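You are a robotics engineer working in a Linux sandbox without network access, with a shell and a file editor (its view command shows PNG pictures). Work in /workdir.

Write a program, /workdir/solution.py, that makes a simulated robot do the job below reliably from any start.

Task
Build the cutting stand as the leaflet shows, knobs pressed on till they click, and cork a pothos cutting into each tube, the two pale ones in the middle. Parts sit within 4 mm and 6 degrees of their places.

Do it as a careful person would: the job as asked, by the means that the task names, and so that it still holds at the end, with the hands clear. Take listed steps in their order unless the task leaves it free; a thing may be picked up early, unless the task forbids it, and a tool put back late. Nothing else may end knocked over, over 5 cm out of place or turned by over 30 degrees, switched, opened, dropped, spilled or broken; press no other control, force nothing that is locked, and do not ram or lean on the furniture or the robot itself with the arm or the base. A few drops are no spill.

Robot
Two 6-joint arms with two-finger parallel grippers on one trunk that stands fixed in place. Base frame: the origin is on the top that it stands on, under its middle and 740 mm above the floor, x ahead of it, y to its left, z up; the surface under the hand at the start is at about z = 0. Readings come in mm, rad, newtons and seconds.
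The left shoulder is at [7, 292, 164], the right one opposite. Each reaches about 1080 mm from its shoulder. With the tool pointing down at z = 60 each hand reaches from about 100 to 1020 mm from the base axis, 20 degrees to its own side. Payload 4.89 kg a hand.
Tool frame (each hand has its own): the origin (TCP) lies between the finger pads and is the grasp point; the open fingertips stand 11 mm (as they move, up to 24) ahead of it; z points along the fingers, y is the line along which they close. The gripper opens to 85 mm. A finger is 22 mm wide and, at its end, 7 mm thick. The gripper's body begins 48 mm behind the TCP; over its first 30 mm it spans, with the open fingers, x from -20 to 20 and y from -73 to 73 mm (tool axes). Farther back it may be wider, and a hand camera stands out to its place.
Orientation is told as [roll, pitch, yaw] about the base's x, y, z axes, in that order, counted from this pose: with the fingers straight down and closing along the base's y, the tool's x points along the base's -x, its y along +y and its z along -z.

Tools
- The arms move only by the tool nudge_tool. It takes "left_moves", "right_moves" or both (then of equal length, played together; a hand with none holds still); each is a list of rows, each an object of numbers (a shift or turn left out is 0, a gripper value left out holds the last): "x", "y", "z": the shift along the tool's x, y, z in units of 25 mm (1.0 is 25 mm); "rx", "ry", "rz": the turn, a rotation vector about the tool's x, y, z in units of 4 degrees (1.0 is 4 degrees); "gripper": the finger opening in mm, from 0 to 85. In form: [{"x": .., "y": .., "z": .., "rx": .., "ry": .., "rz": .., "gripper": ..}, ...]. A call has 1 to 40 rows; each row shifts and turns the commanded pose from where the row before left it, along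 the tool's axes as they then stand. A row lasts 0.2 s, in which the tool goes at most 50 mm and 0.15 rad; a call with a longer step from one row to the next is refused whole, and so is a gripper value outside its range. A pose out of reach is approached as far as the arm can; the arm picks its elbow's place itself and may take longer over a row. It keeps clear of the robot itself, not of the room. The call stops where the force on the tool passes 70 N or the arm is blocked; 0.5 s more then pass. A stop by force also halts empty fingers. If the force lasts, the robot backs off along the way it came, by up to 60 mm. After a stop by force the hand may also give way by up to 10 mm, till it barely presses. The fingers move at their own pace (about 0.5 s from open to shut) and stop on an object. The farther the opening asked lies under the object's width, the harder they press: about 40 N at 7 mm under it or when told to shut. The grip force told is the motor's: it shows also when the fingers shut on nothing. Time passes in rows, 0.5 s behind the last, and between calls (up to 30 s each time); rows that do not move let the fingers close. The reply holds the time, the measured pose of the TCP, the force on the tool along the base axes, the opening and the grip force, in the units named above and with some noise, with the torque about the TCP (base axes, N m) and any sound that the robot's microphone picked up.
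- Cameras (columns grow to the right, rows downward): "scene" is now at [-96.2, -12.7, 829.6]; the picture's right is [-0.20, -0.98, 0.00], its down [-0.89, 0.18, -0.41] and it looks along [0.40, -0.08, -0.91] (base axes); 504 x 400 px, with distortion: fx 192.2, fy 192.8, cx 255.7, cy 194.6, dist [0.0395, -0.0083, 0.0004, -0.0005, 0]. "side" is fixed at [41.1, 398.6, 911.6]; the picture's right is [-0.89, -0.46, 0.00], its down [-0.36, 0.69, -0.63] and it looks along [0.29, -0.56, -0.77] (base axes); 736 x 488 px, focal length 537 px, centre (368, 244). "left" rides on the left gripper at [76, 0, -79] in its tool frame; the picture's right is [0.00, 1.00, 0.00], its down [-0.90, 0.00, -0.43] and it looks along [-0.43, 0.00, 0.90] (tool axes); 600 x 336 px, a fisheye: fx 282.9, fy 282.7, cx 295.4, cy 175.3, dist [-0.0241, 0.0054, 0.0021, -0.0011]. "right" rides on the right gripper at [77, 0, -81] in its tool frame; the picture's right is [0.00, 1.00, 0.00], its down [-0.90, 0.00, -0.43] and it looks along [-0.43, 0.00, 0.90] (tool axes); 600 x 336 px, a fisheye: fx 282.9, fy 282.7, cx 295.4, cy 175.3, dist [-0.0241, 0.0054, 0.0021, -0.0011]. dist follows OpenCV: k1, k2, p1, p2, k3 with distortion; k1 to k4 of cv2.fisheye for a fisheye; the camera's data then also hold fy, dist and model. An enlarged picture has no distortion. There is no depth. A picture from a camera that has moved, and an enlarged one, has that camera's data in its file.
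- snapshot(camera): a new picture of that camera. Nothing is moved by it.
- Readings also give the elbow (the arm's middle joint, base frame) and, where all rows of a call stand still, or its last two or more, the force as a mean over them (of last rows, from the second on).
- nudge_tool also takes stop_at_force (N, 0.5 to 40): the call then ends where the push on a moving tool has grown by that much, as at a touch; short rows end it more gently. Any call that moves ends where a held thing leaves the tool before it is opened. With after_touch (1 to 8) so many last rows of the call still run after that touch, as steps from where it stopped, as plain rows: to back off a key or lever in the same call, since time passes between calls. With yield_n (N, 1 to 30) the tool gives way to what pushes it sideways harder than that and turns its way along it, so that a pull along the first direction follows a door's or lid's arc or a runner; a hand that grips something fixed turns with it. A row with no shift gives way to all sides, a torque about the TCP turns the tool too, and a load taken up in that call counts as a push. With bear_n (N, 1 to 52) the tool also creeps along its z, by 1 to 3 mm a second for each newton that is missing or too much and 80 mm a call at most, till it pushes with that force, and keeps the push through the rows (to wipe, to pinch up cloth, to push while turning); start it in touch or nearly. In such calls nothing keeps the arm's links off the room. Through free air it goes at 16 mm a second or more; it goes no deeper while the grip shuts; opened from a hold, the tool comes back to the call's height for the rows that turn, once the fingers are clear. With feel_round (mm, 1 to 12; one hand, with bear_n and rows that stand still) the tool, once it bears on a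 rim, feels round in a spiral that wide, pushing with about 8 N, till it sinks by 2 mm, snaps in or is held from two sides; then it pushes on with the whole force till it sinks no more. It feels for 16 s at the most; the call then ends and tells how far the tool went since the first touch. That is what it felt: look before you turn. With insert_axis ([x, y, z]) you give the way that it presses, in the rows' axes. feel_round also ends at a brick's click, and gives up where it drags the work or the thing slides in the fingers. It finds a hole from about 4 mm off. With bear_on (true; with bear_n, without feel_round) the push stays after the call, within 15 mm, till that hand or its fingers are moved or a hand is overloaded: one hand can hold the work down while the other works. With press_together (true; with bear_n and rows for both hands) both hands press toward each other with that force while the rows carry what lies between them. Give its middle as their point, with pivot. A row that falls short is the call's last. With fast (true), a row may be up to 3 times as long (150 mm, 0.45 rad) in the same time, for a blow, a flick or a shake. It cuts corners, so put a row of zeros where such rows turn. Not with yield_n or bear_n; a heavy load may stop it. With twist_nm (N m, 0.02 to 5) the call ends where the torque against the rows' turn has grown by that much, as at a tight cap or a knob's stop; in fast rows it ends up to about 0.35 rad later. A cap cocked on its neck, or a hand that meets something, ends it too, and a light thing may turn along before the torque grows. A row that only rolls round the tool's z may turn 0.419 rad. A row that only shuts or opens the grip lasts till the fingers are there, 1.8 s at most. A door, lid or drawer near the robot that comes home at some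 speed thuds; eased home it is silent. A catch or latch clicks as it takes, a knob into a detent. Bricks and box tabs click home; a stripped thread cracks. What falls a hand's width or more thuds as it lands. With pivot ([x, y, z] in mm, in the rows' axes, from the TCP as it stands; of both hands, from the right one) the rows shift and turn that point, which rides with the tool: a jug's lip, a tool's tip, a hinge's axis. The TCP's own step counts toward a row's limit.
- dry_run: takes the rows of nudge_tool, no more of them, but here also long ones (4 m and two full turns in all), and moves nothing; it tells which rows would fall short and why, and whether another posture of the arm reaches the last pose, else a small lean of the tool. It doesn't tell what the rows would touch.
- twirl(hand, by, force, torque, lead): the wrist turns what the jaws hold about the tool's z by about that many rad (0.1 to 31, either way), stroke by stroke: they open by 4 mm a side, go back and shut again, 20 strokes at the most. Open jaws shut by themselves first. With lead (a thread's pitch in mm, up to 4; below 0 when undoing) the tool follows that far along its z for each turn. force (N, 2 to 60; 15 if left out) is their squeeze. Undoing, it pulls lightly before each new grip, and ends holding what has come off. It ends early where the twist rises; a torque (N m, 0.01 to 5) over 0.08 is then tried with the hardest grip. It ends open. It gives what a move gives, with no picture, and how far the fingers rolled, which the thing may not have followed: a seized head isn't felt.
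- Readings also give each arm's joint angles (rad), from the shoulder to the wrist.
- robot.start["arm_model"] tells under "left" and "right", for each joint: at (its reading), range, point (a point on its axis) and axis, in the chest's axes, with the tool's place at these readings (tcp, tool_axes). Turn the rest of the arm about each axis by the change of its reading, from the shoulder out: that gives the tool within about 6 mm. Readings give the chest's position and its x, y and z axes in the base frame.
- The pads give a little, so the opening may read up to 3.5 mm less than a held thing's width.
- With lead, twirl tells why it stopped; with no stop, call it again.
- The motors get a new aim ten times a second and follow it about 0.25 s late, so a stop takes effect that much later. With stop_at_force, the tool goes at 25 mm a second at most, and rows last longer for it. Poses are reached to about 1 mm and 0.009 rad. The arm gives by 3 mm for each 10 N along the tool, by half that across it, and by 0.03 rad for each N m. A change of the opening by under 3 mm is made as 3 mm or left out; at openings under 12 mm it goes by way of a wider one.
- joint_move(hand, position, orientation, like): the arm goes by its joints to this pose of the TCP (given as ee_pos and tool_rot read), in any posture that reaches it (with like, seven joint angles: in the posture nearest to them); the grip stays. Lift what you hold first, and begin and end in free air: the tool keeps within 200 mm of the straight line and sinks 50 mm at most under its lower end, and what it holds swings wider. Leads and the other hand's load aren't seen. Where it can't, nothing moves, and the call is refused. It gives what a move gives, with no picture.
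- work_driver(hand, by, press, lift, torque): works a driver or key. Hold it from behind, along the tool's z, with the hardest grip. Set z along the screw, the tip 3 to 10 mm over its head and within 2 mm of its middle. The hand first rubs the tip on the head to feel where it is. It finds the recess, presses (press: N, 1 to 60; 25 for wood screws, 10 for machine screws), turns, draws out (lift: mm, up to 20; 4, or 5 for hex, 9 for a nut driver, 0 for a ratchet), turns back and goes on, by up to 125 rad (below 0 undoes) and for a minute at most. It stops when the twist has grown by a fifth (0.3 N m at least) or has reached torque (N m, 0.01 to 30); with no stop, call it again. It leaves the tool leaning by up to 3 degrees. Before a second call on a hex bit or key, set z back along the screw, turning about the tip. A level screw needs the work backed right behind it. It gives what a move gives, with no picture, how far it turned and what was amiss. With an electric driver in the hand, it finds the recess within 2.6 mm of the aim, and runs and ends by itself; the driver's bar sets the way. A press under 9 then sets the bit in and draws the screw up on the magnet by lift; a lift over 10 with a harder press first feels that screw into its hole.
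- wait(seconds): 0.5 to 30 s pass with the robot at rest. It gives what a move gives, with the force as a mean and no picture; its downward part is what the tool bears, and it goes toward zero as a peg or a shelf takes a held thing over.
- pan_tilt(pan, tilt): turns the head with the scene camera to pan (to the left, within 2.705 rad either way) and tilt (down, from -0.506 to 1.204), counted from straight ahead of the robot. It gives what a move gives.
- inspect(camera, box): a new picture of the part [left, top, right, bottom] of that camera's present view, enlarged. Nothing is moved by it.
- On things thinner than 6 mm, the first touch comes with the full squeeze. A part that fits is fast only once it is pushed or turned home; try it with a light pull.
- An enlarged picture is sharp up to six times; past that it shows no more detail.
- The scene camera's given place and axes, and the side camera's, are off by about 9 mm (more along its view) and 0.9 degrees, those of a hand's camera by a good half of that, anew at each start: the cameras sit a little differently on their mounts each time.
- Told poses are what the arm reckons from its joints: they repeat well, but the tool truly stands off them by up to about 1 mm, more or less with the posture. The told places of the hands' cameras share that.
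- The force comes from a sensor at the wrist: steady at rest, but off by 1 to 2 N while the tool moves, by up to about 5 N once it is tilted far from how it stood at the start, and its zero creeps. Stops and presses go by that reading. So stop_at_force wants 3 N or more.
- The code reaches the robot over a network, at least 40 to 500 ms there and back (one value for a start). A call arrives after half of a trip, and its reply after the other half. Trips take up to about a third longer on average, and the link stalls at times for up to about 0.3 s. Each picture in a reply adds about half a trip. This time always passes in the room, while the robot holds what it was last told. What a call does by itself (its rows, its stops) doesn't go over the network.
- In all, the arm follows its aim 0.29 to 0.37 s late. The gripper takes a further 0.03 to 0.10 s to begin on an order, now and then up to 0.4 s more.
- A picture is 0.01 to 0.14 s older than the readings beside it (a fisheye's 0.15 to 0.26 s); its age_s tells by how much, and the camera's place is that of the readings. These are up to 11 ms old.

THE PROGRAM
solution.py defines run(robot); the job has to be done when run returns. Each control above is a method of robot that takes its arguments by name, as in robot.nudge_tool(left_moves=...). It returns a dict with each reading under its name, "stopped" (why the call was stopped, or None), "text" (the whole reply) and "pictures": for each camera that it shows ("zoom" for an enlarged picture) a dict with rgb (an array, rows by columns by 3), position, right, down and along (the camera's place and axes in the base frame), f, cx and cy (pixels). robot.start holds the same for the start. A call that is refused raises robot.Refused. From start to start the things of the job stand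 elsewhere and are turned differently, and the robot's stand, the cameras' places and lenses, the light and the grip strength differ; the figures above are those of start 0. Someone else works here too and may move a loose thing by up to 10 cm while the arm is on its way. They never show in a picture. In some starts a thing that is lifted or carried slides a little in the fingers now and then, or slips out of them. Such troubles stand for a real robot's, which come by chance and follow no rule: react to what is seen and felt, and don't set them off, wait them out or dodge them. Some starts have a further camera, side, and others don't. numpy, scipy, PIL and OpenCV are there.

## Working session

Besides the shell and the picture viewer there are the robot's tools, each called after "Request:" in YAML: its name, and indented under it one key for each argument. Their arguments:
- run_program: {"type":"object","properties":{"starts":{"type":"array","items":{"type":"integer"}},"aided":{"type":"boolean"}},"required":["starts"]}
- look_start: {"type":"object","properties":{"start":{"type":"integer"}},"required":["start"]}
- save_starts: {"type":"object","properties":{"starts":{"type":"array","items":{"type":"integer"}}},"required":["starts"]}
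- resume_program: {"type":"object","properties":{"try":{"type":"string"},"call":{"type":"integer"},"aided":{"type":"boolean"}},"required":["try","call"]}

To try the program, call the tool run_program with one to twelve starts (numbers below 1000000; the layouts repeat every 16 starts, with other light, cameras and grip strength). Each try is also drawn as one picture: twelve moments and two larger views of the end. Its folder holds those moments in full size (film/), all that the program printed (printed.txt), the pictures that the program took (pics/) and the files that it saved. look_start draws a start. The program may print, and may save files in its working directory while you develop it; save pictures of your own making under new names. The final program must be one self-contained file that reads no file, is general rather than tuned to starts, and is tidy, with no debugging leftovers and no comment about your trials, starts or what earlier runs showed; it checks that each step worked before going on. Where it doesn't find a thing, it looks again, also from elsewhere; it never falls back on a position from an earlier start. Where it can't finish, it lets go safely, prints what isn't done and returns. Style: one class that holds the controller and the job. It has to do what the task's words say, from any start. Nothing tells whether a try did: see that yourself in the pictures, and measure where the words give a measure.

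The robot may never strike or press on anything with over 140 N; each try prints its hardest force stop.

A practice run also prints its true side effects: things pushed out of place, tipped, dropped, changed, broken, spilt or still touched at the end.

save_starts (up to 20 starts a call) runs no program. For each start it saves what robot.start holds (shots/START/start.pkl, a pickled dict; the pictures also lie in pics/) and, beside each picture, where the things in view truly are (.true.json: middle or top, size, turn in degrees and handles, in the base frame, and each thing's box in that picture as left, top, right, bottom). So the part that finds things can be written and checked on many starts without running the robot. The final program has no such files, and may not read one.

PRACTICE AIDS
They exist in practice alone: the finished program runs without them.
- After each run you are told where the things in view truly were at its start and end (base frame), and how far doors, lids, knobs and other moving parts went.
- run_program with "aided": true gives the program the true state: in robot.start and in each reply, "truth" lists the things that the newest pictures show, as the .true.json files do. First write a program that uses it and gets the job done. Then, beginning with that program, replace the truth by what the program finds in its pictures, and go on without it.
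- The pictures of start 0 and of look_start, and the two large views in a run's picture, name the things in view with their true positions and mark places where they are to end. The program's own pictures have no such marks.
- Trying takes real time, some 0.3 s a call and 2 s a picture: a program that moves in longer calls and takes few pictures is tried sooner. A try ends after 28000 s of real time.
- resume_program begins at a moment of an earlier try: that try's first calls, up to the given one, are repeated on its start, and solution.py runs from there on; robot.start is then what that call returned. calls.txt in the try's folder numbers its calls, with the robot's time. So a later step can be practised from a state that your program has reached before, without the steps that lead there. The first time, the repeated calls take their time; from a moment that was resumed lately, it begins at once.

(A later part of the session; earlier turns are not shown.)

```bash
cd /workdir; wc -l dev/p*.py; cat /tmp/simall.txt; ps aux | grep sim | head
```

```text
   341 dev/p1_geom.py
   350 dev/p2_vision.py
   191 dev/p3_parts.py
   288 dev/p4_find.py
   182 dev/p5_motion.py
   287 dev/p6_look.py
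   591 dev/p7_job.py
     4 dev/p8_run.py
    75 dev/p9_dev.py
     6 dev/pics.py
    14 dev/prep.py
  2329 total
6 170s aside 3 rake 0 shove 0 noway 0 notbrought 0 noput 0 | 
0 186s aside 4 rake 1 shove 1 noway 0 notbrought 0 noput 0 | 
agent     7460  0.0  0.1   5260  4204 ?        S    02:01   0:00 /bin/bash dev/simall.sh 0 6 1 15 3 12
agent     7468  0.0  0.0   3528  2404 ?        S    02:01   0:00 xargs -P 2 -n 1 python3 dev/sim.py
agent     7469  0.0  0.0   7696  3296 ?        S    02:01   0:00 tee /tmp/simall.txt
agent     7585  0.0  0.0   4320  2652 ?        S    02:06   0:00 grep sim
```

```bash
cd /workdir; sed -n 1,520p dev/p7_job.py
```

```text
    # ------------------------------------------------------------ planning

    def ease(self, hand, poses, way, without, spare=0.0):
        """How well the open hand comes to each pose along its fingers, up to 2; far below zero if it doesn't."""
        pads, body = np.vstack([pad_balls(way.opening), pad_balls(way.width)]), hand_balls(way.opening)
        blocks, top = self.obstacles_for(hand, [*without, "top"]), self.blocks["top"]
        alive, room = np.flatnonzero(gap(placed_balls(poses, pads), pads[:, 3], top) > 1), np.full(len(poses), -9.0)
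        tips = rest = np.full(len(alive), 1e3)
        for back in (0, 22, APPROACH):
            T = poses[alive] @ pose(-back * Z)
            tips = np.minimum(tips, gap(placed_balls(T, pads), pads[:, 3], blocks))
            rest = np.minimum(rest, self.room_at(hand, T, body, blocks + top))
            free = (tips > 0.5 + spare / 2) & (rest > 1.5 + spare)
            alive, tips, rest = alive[free], tips[free], rest[free]
        stretch = 1 - ramp(joints_for(self.arms[hand], poses[alive])[0][:, 2], 0.3, 0.9)
        room[alive] = np.minimum(tips, 6) / 6 + np.minimum(rest, 24) / 24 - stretch
        for side, failed in self.failures:
            room -= (side == hand) * np.exp(-np.linalg.norm((poses - failed)[:, :3] * (3, 3, 3, 0.05), axis=(1, 2)))
        return room

    def put_ease(self, hand, thing, held, way, places, height, spare=0.0):
        """The tool poses that let the held thing down to these places from this height, and the ease of each."""
        puts = places @ np.linalg.inv(held)
        without = [thing.name] + [tube.name for tube in self.all_of("tube") if tube.on is self.plinth
                                  and np.linalg.norm(tube.T[:2, 3] - places[0, :2, 3]) < 5]
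        room = self.ease(hand, puts, way, without, spare)
        free = np.flatnonzero(room > -5)
        over = self.room_at(hand, shifted(puts[free], height * Z), hand_balls(way.width), self.obstacles_for(hand, without))
        room[free[over < 3 + spare]] = -9
        return puts, room

    def seat_ease(self, hand, thing, way, seat):
        """How well the hand, holding the thing in this way, sets it into the seat."""
        places, height = self.plinth.T @ seat @ thing.kind.rolls, thing.kind.entry + HOVER
        return self.put_ease(hand, thing, np.linalg.inv(way.poses[0]), way, places, height, 1.5)[1].max()

    def take_ease(self, hand, thing, way, places):
        """How well the hand takes the thing from each of these places, by the steepest pose of this way."""
        takes = places[:, None] @ way.poses
        return self.ease(hand, takes[np.arange(len(places)), takes[:, :, 2, 2].argmin(1)], way, [thing.name])

    def outlook(self, thing, places):
        """How well the thing could later be taken from each of these places, by a grasp that serves to seat it."""
        seats = [seat for sort, seat, shade in STEPS if (sort, shade) == (thing.sort, thing.shade)]
        seat, best = min(seats, key=lambda seat: self.fitted(thing.sort, seat) is not None), np.full(len(places), -4.0)
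        rest, self.rest = self.rest, dict(FOLDED)
        self.blocks["stand"] = [block(self.plinth.T @ pose(70 * Z), (175, 23, 70))] * (thing.sort == "cutting")
        for hand in HANDS:
            ways = [(self.seat_ease(hand, thing, way, seat) - way.cost, way) for way in thing.kind.grasps if way.cost < 1.25]
            for score, way in sorted(ways, key=lambda pair: -pair[0])[:4]:
                best = np.maximum(best, score + self.take_ease(hand, thing, way, places))
        self.rest, self.blocks["stand"] = rest, []
        return best

    def openness(self, thing, places):
        """How easy the thing would be to take at each of these places; where it couldn't be, how much room is round it."""
        blocks = self.obstacles([thing.name, "top"]) + [b for hand in HANDS for b in self.arm_blocks(hand, self.rest[hand])]
        room = gap(placed_balls(places, thing.kind.balls[[0]] if thing.sort == "cutting" else thing.kind.balls).mean(1)[:, None]
                   + COLUMN[:, :3], COLUMN[:, 3], blocks)
        narrow = [way for way in thing.kind.grasps if way.opening < way.width + 10]
        scores = [self.take_ease(hand, thing, way, places) - way.cost for hand in HANDS for way in narrow[2::3]]
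        return np.minimum(room, 20) / 25 + np.maximum(np.max(scores, 0), -2)

    def best_takes(self, thing, frame, ways, hands, without):
        """For each hand and each of the ways, told in this frame, of taking the thing: the best tool pose, if any."""
        options = []
        for hand, way in itertools.product(hands, ways):
            takes = frame @ way.poses
            scores = self.ease(hand, takes, way, without) - way.cost - 0.3 * (1 + takes[:, 2, 2])
            if thing.sort == "cutting" and without:
                balls = np.vstack([pad_balls(way.opening), hand_balls(way.opening)])
                scores += np.minimum(gap(placed_balls(takes, balls), balls[:, 3], self.blocks[thing.name][-1:]), 0) / 20
            take = takes[scores.argmax()]
            options.append(SimpleNamespace(hand=hand, way=way, score=scores.max(), take=take, held=np.linalg.inv(take) @ thing.T))
        return [option for option in options if option.score > -4]

    def passes(self, thing, option, shifts):
        """Whether the hand can move from the option's pose through these shifts."""
        balls = np.vstack([pad_balls(option.way.width), hand_balls(option.way.width)])
        riders = [rider.name for rider in self.things if rider.on is thing]
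        return self.room_at(option.hand, track(option.take, shifts), balls, self.obstacles_for(option.hand, [thing.name, "top", *riders])).min() > 0

    def brushing(self, thing, poses):
        """How much the thing would brush its neighbours on its way through these poses."""
        riders = [rider.name for rider in self.things if rider.on is thing]
        at = placed_balls(poses, thing.kind.balls).reshape(-1, 1, 3)
        room = gap(at, np.zeros(1), self.obstacles([thing.name, "top", *riders])).reshape(len(poses), -1)
        depth = np.maximum(thing.kind.balls[:, 3] - room, 0)
        return np.maximum(depth - depth[0], 0).max(0).sum() / 15

    def way_out(self, thing, option):
        """Shifts that lift the thing from among its neighbours or out of its hole, and what they cost."""
        if thing.on:
            ways = [[(60 if thing.on is self.rack else thing.kind.entry + 18) * thing.T[:3, 2]]]
        else:
            slides = [far * aside + 3 * Z for far in (25, 55, 95) for aside in level_ways(thing.T, 45)]
            ways = [[60 * Z]] + [[slide, slide + 60 * Z] for slide in slides]
        best = (None, 9.0)
        for shifts in ways:
            if best[1] > 0.2 and self.passes(thing, option, shifts):
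                cost = 0 if thing.on else self.brushing(thing, track(thing.T, shifts))
                best = min(best, (shifts, cost + (len(shifts) - 1) * np.linalg.norm(shifts[0]) / 150), key=lambda way: way[1])
        return best

    def plan(self, thing, seat=None, hands=HANDS):
        """The best grasp by which a hand takes the thing and, if a seat is given, sets it there; None if there is none."""
        self.rest_clear_of(thing.T[:3, 3])
        options = self.best_takes(thing, thing.T, thing.kind.grasps, hands, [thing.name])
        for option in options * (seat is not None):
            option.score += self.seat_ease(option.hand, thing, option.way, seat)
        options = sorted((option for option in options if option.score > -4), key=lambda option: -option.score)[:6]
        for option in options:
            option.lift, cost = self.way_out(thing, option)
            option.score -= cost
        return max((option for option in options if option.lift), key=lambda option: option.score, default=None)

    def plan_push(self, thing):
        """The best push by shut fingers that takes the thing toward the open; None if there is none."""
        self.rest_clear_of(thing.T[:3, 3])
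        if thing.sort == "cutting":
            levers = carry(thing.T, np.array([(8, 65), (25, 65), (-22, 65), (-45, 65), (75, -30)])[..., None] * Z)
        else:
            levers = [(aim, None) for aim in self.marks_of(thing)[1:4]]
        tries = [(aim, way, far, pushed(thing.T, aim, pivot, far * way))
                 for (aim, pivot), way, far in itertools.product(levers, level_ways(thing.T, 30), (25, 50, 80))
                 if thing.sort != "cutting" or unit(thing.T[:3, 3] - aim) @ way > -0.3 or abs((aim - thing.T[:3, 3]) @ thing.T[:3, 2]) < 10]
        gains = self.openness(thing, np.stack([path[-1] for *_, path in tries]))
        gains -= [far / 100 + 0.5 * self.brushing(thing, path) for _, _, far, path in tries]
        best, takes = SimpleNamespace(score=-9, hand=None), {}
        for gain, (aim, way, far, path) in sorted(zip(gains, tries), key=lambda pair: -pair[0]):
            if gain + 1 > best.score and (key := (*aim, *way)) not in takes:
                takes[key] = self.best_takes(thing, pose(aim, axes_along(Z, way)), [PUSHES], HANDS, [])
            for option in takes[key] if gain + 1 > best.score else ():
                slide = (far + (aim - carry(option.take, fingertip(PUSHES.width) * Z)) @ way - 18) * way
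                if gain + option.score > best.score and self.passes(thing, option, [slide]):
                    best = SimpleNamespace(**{**vars(option), "score": gain + option.score, "lift": [slide], "end": path[-1]})
        return best if best.hand else None

    def plan_shove(self, slides):
        """The best grasp for sliding the holder by one of these shifts, each given with its gain; None if there is none."""
        holder, best = self.holder, SimpleNamespace(score=-np.inf, hand=None)
        options = self.best_takes(holder, holder.T, holder.kind.grasps, HANDS, [holder.name])
        for gain, slide in slides:
            gain -= self.brushing(holder, track(holder.T, [slide])) / 2
            for option in options:
                if gain + option.score > best.score and self.passes(holder, option, [slide]):
                    best = SimpleNamespace(**{**vars(option), "score": gain + option.score, "lift": [slide]})
        return best if best.hand else None

    def helpful_slides(self, thing):
        """The shifts of the holder that would leave more room to take the thing, as (gain, shift)."""
        holder, home, slides = self.holder, self.holder.T, []
        solid = self.obstacles([holder.name, "top", *(cutting.name for cutting in self.all_of("cutting"))])
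        for slide in [0 * X] + [home[:3, :3] @ (far * aside) for far in (35, 65, 100, 140) for aside in level_ways(home, 30)]:
            if not slides or gap(placed_balls(track(home, [slide])[1:], holder.kind.balls), holder.kind.balls[:, 3], solid).min() > 4:
                self.note(holder, shifted(home, slide))
                slides.append((self.openness(thing, thing.T[None])[0] - np.linalg.norm(slide) / 100, slide))
        self.note(holder, home)
        return [(gain, slide) for gain, slide in slides if gain > slides[0][0] + 0.7]

    def free_spots(self, thing, near):
        """Level poses on the top at which the thing could rest clear of all else, the best first, and how good they are."""
        spots = ground(((120, 620), (-470, 330)))[::10, ::10].reshape(-1, 3)
        spots = np.stack([flat_pose(*spot, yaw) for spot in spots for yaw in range(0, 360, 45)])
        blocks = self.obstacles([thing.name, "top"]) + [block(self.plinth.T, (200, 60, 100))]
        blocks += [rod(arm.base * (1, 1, 0), arm.base, 170) for arm in self.arms.values()]
        balls, places = thing.kind.balls[::len(thing.kind.balls) // 12 + 1], spots @ thing.kind.rests[0]
        room = gap(placed_balls(places, balls), balls[:, 3], blocks)
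        room = np.minimum(room, 50) + 0.5 * np.minimum(gap(places[:, None, :3, 3], np.zeros(1), blocks), 100) - 1e3 * (room < 8)
        waiting = [b for sort in ("upright", "rail", "knob", "cutting") for part in self.unfitted(sort) for b in self.blocks[part.name]]
        merit = room / 40 + np.minimum(gap(placed_balls(places, balls), balls[:, 3], waiting), 60) / 15
        merit -= np.linalg.norm(places[:, :3, 3] - near, axis=1) / 500
        order = np.argsort(-merit)[:min(400, np.sum(merit > -5))]
        return spots[order], merit[order]

    # ------------------------------------------------------------ taking and setting down

    def in_place(self, thing, view):
        """Whether a last view from just before the grasp still shows the thing where it was."""
        if thing.sort == "cutting":
            body = carry(thing.T, np.outer(np.arange(-80, 15, 3), Z))
            colour = np.maximum(*(tint_at([view], name, body)[0] for name in ("cork", "stem")))
            share = np.mean(colour[sighted(view, body)[1]].tolist() + [1])
        else:
            subject = thing.on if thing.sort == "tube" else thing
            share = abs(fit(subject.kind.shape, subject.T, [view], ON_TOP, (3, 2), firmness=30.0)[1]) if subject else 1
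        log('  in place', round(share, 2))
        return share > 0.3

    def reach_for(self, thing, plan):
        """Brings the open fingers round the thing. Returns whether they got there without meeting anything."""
        hand, self.examined = plan.hand, None
        log('  reach', thing.name, hand, 'w', plan.way.width, plan.way.opening, 'tilt', round(angle_between(plan.held[:3, 2], -Z)), fmt(plan.take), 'score', round(plan.score, 2), np.round(plan.lift[0]))
        thing.tries += 1
        self.failures.append((hand, plan.take))
        if not self.travel(hand, plan.take @ pose(-APPROACH * Z), plan.way.opening):
            log('  no way to the grasp')
            return False
        if not self.in_place(thing, self.shoot(hand, [thing.name, *([thing.on.name] if thing.on else [])])):
            return False
        if self.slide(hand, plan.take, 25, stop_at_force=5 if thing.sort == "cutting" else 10):
            self.release(hand, plan.way.opening)
            return False
        return True

    def pick(self, thing, plan):
        """Takes the thing by the planned grasp and lifts it. Returns whether the hand holds it."""
        hand, way = plan.hand, plan.way
        if not self.reach_for(thing, plan):
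            return False
        for under in thing.kind.closing:
            if not self.squeezes(hand):
                self.grip(hand, way.width - under)
            if self.squeezes(hand) and thing.sort == "cutting":
                self.settle(hand)
        if not self.holds(hand) or abs(self.width(hand) - way.width + 1) > (9 if thing.sort == "cutting" else 4):
            log('  grasp failed')
            self.release(hand, way.opening)
            if thing.sort == "tube" and thing.tries > 1:
                self.forget(thing, thing.T[:3, 3])
            return False
        self.failures.pop()
        off = twist_between(plan.held, np.linalg.inv(self.tool(hand)) @ thing.T)
        self.note_hold(hand, thing, twisted(plan.held, off * (1, 0, 1, 0, 1, 0)))
< truncated lines 226-269 >
... still_held(self, hand, thing):
        """Whether the thing is still in the fingers; if not, it is given up as lost below them."""
        if len(self.load[hand]) and not self.holds(hand):
            self.forget(thing, self.tool(hand)[:3, 3] * (1, 1, 0))
            self.load[hand], above = np.zeros((0, 4)), shifted(self.aim[hand], 50 * Z)
            if self.room_at(hand, above[None], hand_balls(self.width(hand)), self.obstacles_for(hand)) > 5:
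                self.slide(hand, above, 80)
        return len(self.load[hand]) > 0

    def bring(self, hand, thing, goal):
        """Carries the held thing till the tool is at the goal. Returns whether it got there, still holding it."""
        arrived = self.travel(hand, goal)
        if not arrived: log('  not brought', self.state['stopped'], np.round(apart(goal, self.tool(hand))))
        return self.still_held(hand, thing) and arrived

    def release(self, hand, opening):
        """Opens the fingers and draws them back."""
        self.grip(hand, opening)
        self.load[hand] = np.zeros((0, 4))
        self.slide(hand, self.aim[hand] @ pose(-APPROACH * Z), 80)

    def see_hold(self, hand, thing, own):
        """Lets the other hand look at the held thing from the side, and notes how it sits in the fingers.

        Returns by how much that moves its lower end.
        """
        rest, tool, before = self.rest[hand], self.tool(hand), thing.held
        self.rest[hand], thing.T = self.joints(hand), tool @ before
        views = self.look_at(other(hand), thing, 3, [own])
        middle, fits = carry(tool, 14 * Z), []
        for degrees in (0, -12, 12, -24, 24, -38, 38):
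            T = pose(middle, turn(tool[:3, 1], degrees)) @ pose(-middle) @ thing.T
            if thing.sort == "cutting":
                fits.append(fit_cutting(T, views, (14, 8, 5, 3, 2), firmness=1.0))
            elif thing.sort == "tube":
                fits.append(fit_tube(T, views))
            else:
                fits.append(fit(thing.kind.shape, T, views, FREE, (10, 6, 3, 2), firmness=2.0))
        T, share = max(fits, key=lambda found: found[1] - apart(found[0], thing.T)[1] / 300)
        log('  see hold', len(views), round(share, 2), np.round(twist_between(before, np.linalg.inv(tool) @ T) * (1, 1, 1, 57, 57, 57), 1), [(round(s, 2), round(apart(F, thing.T)[1])) for F, s in fits])
        self.rest[hand], thing.T = rest, None
        if len(views) > 1 and share > (0.2 if thing.sort == "cutting" else 0.4):
            self.note_hold(hand, thing, np.linalg.inv(tool) @ T)
        end = thing.kind.balls[:, 2].min() * Z
        return np.linalg.norm(carry(thing.held, end) - carry(before, end))

    def set_down(self, hand, thing, way):
        """Lays the held thing on a free part of the top; failing that, on what lies below it."""
        spots, merit = self.free_spots(thing, self.tool(hand)[:3, 3] * (0.5, 0.3, 0) + 150 * X)
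        grasp = np.linalg.inv(thing.held)
        lies = [T for rest in thing.kind.rests for T in sorted(rest @ thing.kind.rolls, key=lambda T: (T @ grasp)[2, 2])[:2]]
        places = (spots[:, None] @ np.stack(lies)).reshape(-1, 4, 4)
        merit = np.tile(np.repeat(merit, len(lies)) + self.outlook(thing, places), 3)
        places = np.concatenate([shifted(places, above * Z) for above in (0, 8, 22)])
        puts, room = self.put_ease(hand, thing, thing.held, way, places, 45)
        merit += room - 2 * puts[:, 2, 2] - places[:, 2, 3] / 10 - 99 * (room < -5)
        merit -= 0.05 * np.abs(joints_for(self.arms[hand], puts)[0] - self.joints(hand)).sum(1)
        for best in np.argsort(-merit)[:min(20, np.sum(room > -5)):4]:
            if len(self.load[hand]) and self.bring(hand, thing, shifted(puts[best], 45 * Z)):
                self.slide(hand, shifted(puts[best], -2 * Z), 25, stop_at_force=4)
                self.note(thing, places[best])
                self.release(hand, way.opening)
                log('  set down', thing.name, fmt(thing.T))
        if len(self.load[hand]):
            self.let_go(hand, way.opening)
            self.forget(thing, self.tool(hand)[:3, 3] * (1, 1, 0))

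    def let_go(self, hand, opening):
        """Lowers what the hand holds till it touches, and opens the fingers."""
        self.slide(hand, shifted(self.aim[hand], -self.aim[hand][2, 3] * Z), 25, stop_at_force=4)
        self.release(hand, opening)

    # ------------------------------------------------------------ fitting

    def track_stand(self, hand, view):
        """Corrects the stand's place by the view. Returns whether the view agrees with it."""
        guide = next((rail for rail in self.all_of("rail") if rail.on is self.plinth), self.plinth)
        veil(view, self.screens([guide.name]) + ball_blocks(self.tool(hand), self.load[hand], 4))
        T, share = fit(guide.kind.shape, guide.T, [view], ON_TOP, (4, 2, 2), firmness=100.0)
        log('  track', guide.name, round(share, 2), np.round(twist_between(guide.T, T)[[0, 1, 5]] * (1, 1, 57.3), 2))
        if share > 0.5:
            self.note(self.plinth, T @ np.linalg.inv(guide.T) @ self.plinth.T)
        return not 0 <= share < 0.3

    def hover(self, hand, thing, way, seat):
        """Brings the held thing over its seat. Gives the pose that it is to have on the plinth, or None."""
        height, places = thing.kind.entry + HOVER, seat @ thing.kind.rolls
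        puts, room = self.put_ease(hand, thing, thing.held, way, self.plinth.T @ places, height, -1.5)
        turning = np.abs(joints_for(self.arms[hand], shifted(puts, height * Z))[0] - self.joints(hand)).sum(1)
        if not np.any(room > -5): log('  no put')
        for best in np.argsort(0.2 * np.sqrt(turning) - room)[:min(3, np.sum(room > -5))]:
            if len(self.load[hand]) and self.bring(hand, thing, shifted(puts[best], height * Z)):
                return places[best]
        return None

    def let_down(self, hand, thing, put):
        """Lowers the held thing till the tool is at put, feeling round on a rim that it meets. Returns whether it is home."""
        soft = thing.sort == "cutting"
        self.park(other(hand))
        self.slide(hand, shifted(put, (thing.kind.entry + 4) * Z), 40, stop_at_force=8)
        for _ in range(3):
            down = self.aim[hand][2, 3] - put[2, 3] + (1.5 if soft else 9)
            met = self.slide(hand, shifted(self.aim[hand], -down * Z), 10 if down < 40 else 25, stop_at_force=4 if soft else 8)
            short = self.tool(hand)[2, 3] - put[2, 3]
            log('  left to go', round(short, 1))
            if short < {"cutting": 7, "knob": 7, "tube": 11}.get(thing.sort, 3.5):
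                return bool(met) or soft
            if soft or not self.holds(hand):
                break
            self.send(hand, [self.aim[hand]] * 2, bear_n=10, feel_round=5, insert_axis=(-self.aim[hand][2, :3]).tolist())
            if self.tool(hand)[2, 3] - put[2, 3] > short - 2:
                break
        return False

    def insert(self, hand, thing, way, seat):
        """Sets the held thing into its seat on the plinth and lets go; if it doesn't go home, it is laid aside."""
        hold_known, stand_known, misses = thing.sort != "cutting", False, 0
        for _ in range(7):
            place = self.hover(hand, thing, way, seat) if misses < 3 else None
            if place is None:
                break
            view = self.shoot(hand)
            log('  HOLD', thing.name, self.robot.n, np.round(thing.held[:3].ravel(), 4).tolist())
            if not self.track_stand(hand, view) and not stand_known:
                self.follow(other(hand), self.plinth)
                stand_known = True
                continue
            if not hold_known and self.see_hold(hand, thing, view) > 6:
                continue
            put = self.plinth.T @ place @ np.linalg.inv(thing.held)
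            if self.let_down(hand, thing, put) or not self.holds(hand):
                self.note(thing, self.plinth.T @ place, self.plinth)
                self.release(hand, way.opening)
                break
            self.slide(hand, shifted(self.aim[hand], (put[2, 3] + thing.kind.entry + HOVER - self.aim[hand][2, 3]) * Z), 40)
            if self.still_held(hand, thing):
                self.failures.append((hand, put))
                self.follow(other(hand), self.plinth)
            hold_known, misses = False, misses + 1
        if len(self.load[hand]):
            self.set_down(hand, thing, way)

    def press(self, hand, point, force):
        """Presses down on the point with the fingertips. Returns how much higher it was met; None if out of reach."""
        opening, tips = 13, pose((0, 0, -fingertip(13)))
        poses = np.stack([pose(point, turn(Z, yaw) @ FINGERS_DOWN) @ tips for yaw in ALL_ROUND])
        room = self.room_at(hand, shifted(poses, 3 * Z), hand_balls(opening), self.obstacles_for(hand))
        best = np.argmax(np.minimum(room, 20) - np.abs(joints_for(self.arms[hand], poses)[0] - self.joints(hand)).sum(1))
        if room[best] < 3 or not self.travel(hand, shifted(poses[best], 30 * Z), opening):
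            return None
        self.slide(hand, shifted(poses[best], -6 * Z), 25, stop_at_force=4)
        met = self.tool(hand)[2, 3] - poses[best][2, 3]
        log('  touch', round(met, 1))
        if force and -4 < met < 12:
            self.slide(hand, shifted(poses[best], -22 * Z), 10, stop_at_force=force)
            self.slide(hand, shifted(poses[best], 6 * Z), 25)
            self.slide(hand, shifted(poses[best], -6 * Z), 15, stop_at_force=4)
            met = self.tool(hand)[2, 3] - poses[best][2, 3]
            log('  pressed', round(met, 1))
        self.slide(hand, shifted(poses[best], 40 * Z), 80)
        return met

    def looks_seated(self, thing, views):
        if thing.sort == "cutting":
            T, share = fit_corked(thing.T, views)
        else:
            T, share = fit(thing.kind.shape, thing.T, views, FREE, (5, 3, 2), firmness=5.0)
        log('  seated', thing.name, len(views), round(share, 2), np.round(twist_between(thing.T, T) * (1, 1, 1, 57, 57, 57), 1))
        return share > (0.5 if len(views) < 2 else 0.3) and apart(T, thing.T)[0] < 3.5

    def seated(self, hand, thing):
        """Whether the thing sits in its seat: a knob is pressed and felt, a tube is felt, the rest are looked at."""
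        if thing.sort in ("knob", "tube"):
            top = carry(thing.T, (22.5 if thing.sort == "knob" else 145) * Z)
            met = self.press(hand, top, 40 if thing.sort == "knob" else 0)
            if thing.sort == "knob" and self.clicks <= sum(knob.on is self.plinth for knob in self.all_of("knob")) - 1:
                log('  no click')
                met = self.press(hand, top, 40)
            return met is None or abs(met) < 2.5
        views = [self.shoot(hand, [thing.name])]
        return self.looks_seated(thing, views) or self.looks_seated(thing, self.look_at(hand, thing, 3, views))

    # ------------------------------------------------------------ the job

    def best_plan(self, things, seat=None):
        """Chooses among the things, looks closely at the chosen one and plans its grasp. Gives both."""
        plans = [(thing, self.plan(thing, seat)) for thing in things]
        thing, plan = max(plans, key=lambda pair: (pair[1].score if pair[1] else -9) - 0.3 * pair[0].tries)
        self.rest_clear_of(thing.T[:3, 3])
        if thing is self.examined:
            return thing, plan
        hand = plan.hand if plan else nearer_hand(thing.T[:3, 3])
        if not self.examine(hand, thing):
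            return None, None
        plan = self.plan(thing, seat, [hand])
        return thing, plan if plan and plan.score > 1 + (seat is not None) else self.plan(thing, seat)

    def cuttings_near(self, blocks, distance):
        """The loose cuttings that lie over these blocks or within this distance of them."""
        balls = KINDS["cutting"].balls
        return [cutting for cutting in self.unfitted("cutting") if not cutting.on and gap(
            carry(cutting.T, balls[:, :3]) - np.outer((0, 20, 40), Z)[:, None], balls[:, 3], blocks).min() < distance]

    def move_aside(self, things):
        """Lays one of the things on a free part of the top; if it is hard to take, makes room or pushes it into the open."""
        thing, plan = self.best_plan(things)
        log('ASIDE', thing and thing.name, plan and round(plan.score, 2))
        if thing is None:
            return
        if not (thing.on or plan and plan.score > -0.5):
            at = np.abs(carry(np.linalg.inv(self.holder.T), middle_of(thing.kind.shape, thing.T))) - (150, 35, 0)
            if (3 < at[:2].max() or at[2] > 35) and at[:2].max() < 80 and self.holder.tries < 4 and self.shove(self.helpful_slides(thing)):
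                return
        if plan and (thing.on or plan.score > -0.5 or thing.tries % 2 == 0):
            if self.pick(thing, plan):
                self.set_down(plan.hand, thing, plan.way)
        elif not thing.on:
            self.push(thing)

    def hindering(self, thing, seat):
        """The other loose cuttings that make the thing harder to take, or to set into the seat if one is given."""
        def score(without):
            kept = {cutting.name: self.blocks.pop(cutting.name) for cutting in without}
            plan = self.plan(thing, seat)
            self.blocks.update(kept)
            return plan.score if plan else -9

        places = self.blocks[thing.name] + self.blocks[self.plinth.name] * (seat is not None)
        near = [cutting for cutting in self.cuttings_near(places, 90) if cutting is not thing and cutting.tries < 4]
        free = score(near) if near else 0
        if free < -8:
            return [cutting for cutting in self.cuttings_near(self.blocks[thing.name], 20) if cutting is not thing and cutting.tries < 4]
        return [cutting for cutting in near if score([c for c in near if c is not cutting]) < free - 0.7]

    def make_way(self, thing, seat=None):
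        """Helps a thing that can't go straight to its seat: it is laid aside, or a cutting that hinders it."""
        self.move_aside(self.hindering(thing, seat) + [thing] * (thing.sort == "cutting") or [thing])

    def fitted(self, sort, seat):
        """The thing of this sort that is known to sit in this seat, or None."""
        return next((thing for thing in self.all_of(sort) if thing.on is self.plinth
                     and np.linalg.norm((thing.T - self.plinth.T @ seat)[:3, 3]) < 10), None)

    def install(self, sort, seat, shade):
        """Does one step of the leaflet. Returns whether it is done."""
        hand = nearer_hand(carry(self.plinth.T, seat[:3, 3]))
        for _ in range(12):
            if not self.search(sort, lambda: self.fitted(sort, seat) or self.unfitted(sort, shade)):
                break
            thing = self.fitted(sort, seat)
            if thing and self.seated(hand, thing):
                return True
```

```bash
cd /workdir; sed -n 222,272p dev/p7_job.py; echo ......; sed -n 512,600p dev/p7_job.py; cat dev/p8_run.py
```

```text
            return False
        self.failures.pop()
        off = twist_between(plan.held, np.linalg.inv(self.tool(hand)) @ thing.T)
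        self.note_hold(hand, thing, twisted(plan.held, off * (1, 0, 1, 0, 1, 0)))
        self.note(thing, None)
        self.shoot(hand); log('  HOLD0', thing.name, self.robot.n, np.round(thing.held[:3].ravel(), 4).tolist())
        for shift in plan.lift:
            self.slide(hand, shifted(plan.take, shift), 70)
            if not self.still_held(hand, thing):
                return False
        return True

    def shove(self, slides):
        """Slides the holder over the top by the best of these shifts. Returns whether that was tried."""
        plan, holder = self.plan_shove(slides), self.holder
        log('SHOVE', len(slides), plan and round(plan.score, 2), plan and np.round(plan.lift[0]))
        if plan is None:
            return False
        if not self.reach_for(holder, plan):
            self.follow(plan.hand, holder)
            return True
        self.grip(plan.hand, plan.way.width - holder.kind.closing[0])
        if self.holds(plan.hand):
            self.failures.pop()
            self.slide(plan.hand, shifted(plan.take, plan.lift[0]), 25, stop_at_force=10)
            moved = (self.tool(plan.hand) - plan.take)[:3, 3] * (1, 1, 0)
            self.holder_shift += moved
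            self.note(holder, shifted(holder.T, moved))
        self.release(plan.hand, plan.way.opening)
        self.follow(plan.hand, holder)
        return True

    def push(self, thing):
        """Pushes a thing that can't be taken toward the open."""
        plan = self.plan_push(thing)
        log('RAKE', thing.name, plan and round(plan.score, 2), plan and np.round(plan.lift[0]), plan and np.round(carry(np.linalg.inv(thing.T) @ plan.take, 24 * Z)))
        thing.tries += plan is None
        if plan and self.reach_for(thing, plan):
            self.slide(plan.hand, shifted(plan.take, plan.lift[0]), 20, stop_at_force=4)
            share = apart(self.tool(plan.hand), plan.take)[0] / np.linalg.norm(plan.lift[0])
            self.note(thing, between(thing.T, plan.end, [share])[0])
            self.release(plan.hand, plan.way.opening)

    def note_hold(self, hand, thing, held):
        thing.held = held
        self.load[hand] = np.column_stack([carry(held, thing.kind.balls[:, :3]), thing.kind.balls[:, 3]])

    def still_held(self, hand, thing):
        """Whether the thing is still in the fingers; if not, it is given up as lost below them."""
        if len(self.load[hand]) and not self.holds(hand):
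            self.forget(thing, self.tool(hand)[:3, 3] * (1, 1, 0))
......
    def install(self, sort, seat, shade):
        """Does one step of the leaflet. Returns whether it is done."""
        hand = nearer_hand(carry(self.plinth.T, seat[:3, 3]))
        for _ in range(12):
            if not self.search(sort, lambda: self.fitted(sort, seat) or self.unfitted(sort, shade)):
                break
            thing = self.fitted(sort, seat)
            if thing and self.seated(hand, thing):
                return True
            if thing:
                self.examined = None
                self.examine(hand, thing)
                continue
            things = sorted(self.unfitted(sort, shade), key=lambda thing: thing.on is self.rack)
            thing, plan = self.best_plan(things[:1] if sort == "tube" else things, seat)
            if thing is None or thing.on is self.plinth:
                continue
            if not (plan and (plan.score > 0.5 or thing.tries or sort != "cutting")):
                self.make_way(thing, seat)
            elif self.pick(thing, plan):
                hand = plan.hand
                self.insert(hand, thing, plan.way, seat)
        return False

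    def take_stock(self):
        """Finds all the parts."""
        self.survey()
        for thing in self.all_of("knob", "cutting"):
            if not thing.sure and not thing.on:
                self.examine(nearer_hand(thing.T[:3, 3]), thing)
        self.search("cutting", lambda: len(self.all_of("cutting")) == 4, 8)
        self.blocks["unseen"] = []

    def clear_parts(self):
        """Takes the cuttings off the parts that they lie on."""
        for _ in range(10):
            parts = [b for thing in self.all_of("plinth", "rail", "upright", "knob") for b in self.blocks[thing.name]]
            lying = self.cuttings_near(parts, 5)
            if not lying and len(self.all_of("upright", "knob")) < 4:
                lying = [cutting for cutting in self.unfitted("cutting") if cutting.T[2, 3] > 24 and not cutting.on]
            lying = [cutting for cutting in lying if cutting.tries < 4]
            if lying:
                self.make_way(max(lying, key=lambda cutting: cutting.T[2, 3] - 5 * cutting.tries))

    def check_cuttings(self, steps):
        """Looks the cuttings over and corks any again that isn't home. Gives the steps that stay undone."""
        corks = np.array([carry(self.plinth.T @ seat, 8 * Z) for _, seat, _ in steps])
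        views = self.look(nearer_hand(corks[0]), corks, 3, 260, [cutting.name for cutting in self.all_of("cutting")])
        home = [(step, self.fitted(*step[:2])) for step in steps]
        doubtful = [step for step, cutting in home if not (cutting and self.looks_seated(cutting, views))]
        return [step for step in doubtful if not self.install(*step)]

    def put_holder_back(self):
        self.rest = dict(FOLDED)
        for _ in range(4):
            if np.linalg.norm(self.holder_shift) > 20:
                self.shove([(share, -share * self.holder_shift) for share in (1, 0.8, 0.5)])

    def work(self):
        """Does the whole job, leaves both hands empty and clear, and prints what isn't done."""
        undone = list(STEPS)
        try:
            self.take_stock()
            listing(self); checkpoint(self, 'stock')
            self.clear_parts()
            checkpoint(self, 'clear')
            while undone and (log('STEP', 13 - len(undone)) or self.install(*undone[0]) or undone[0][0] == "cutting"):
                undone.pop(0)
                checkpoint(self, f's{12 - len(undone)}')
            self.put_holder_back()
            undone = undone or self.check_cuttings(STEPS[-4:])
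        except self.robot.Refused as refusal:
            print("The robot refused a move:", refusal)
        for hand in HANDS:
            if len(self.load[hand]):
                self.let_go(hand, min(self.width(hand) + 15, 85))
        for hand in HANDS:
            self.park(hand)
        for sort, seat, shade in undone:
            print(f"Not done: the {shade + ' ' if shade else ''}{sort}, {seat[0, 3]:.0f} mm from the plinth's middle.")


def run(robot):
    CuttingStand(robot).work()
```

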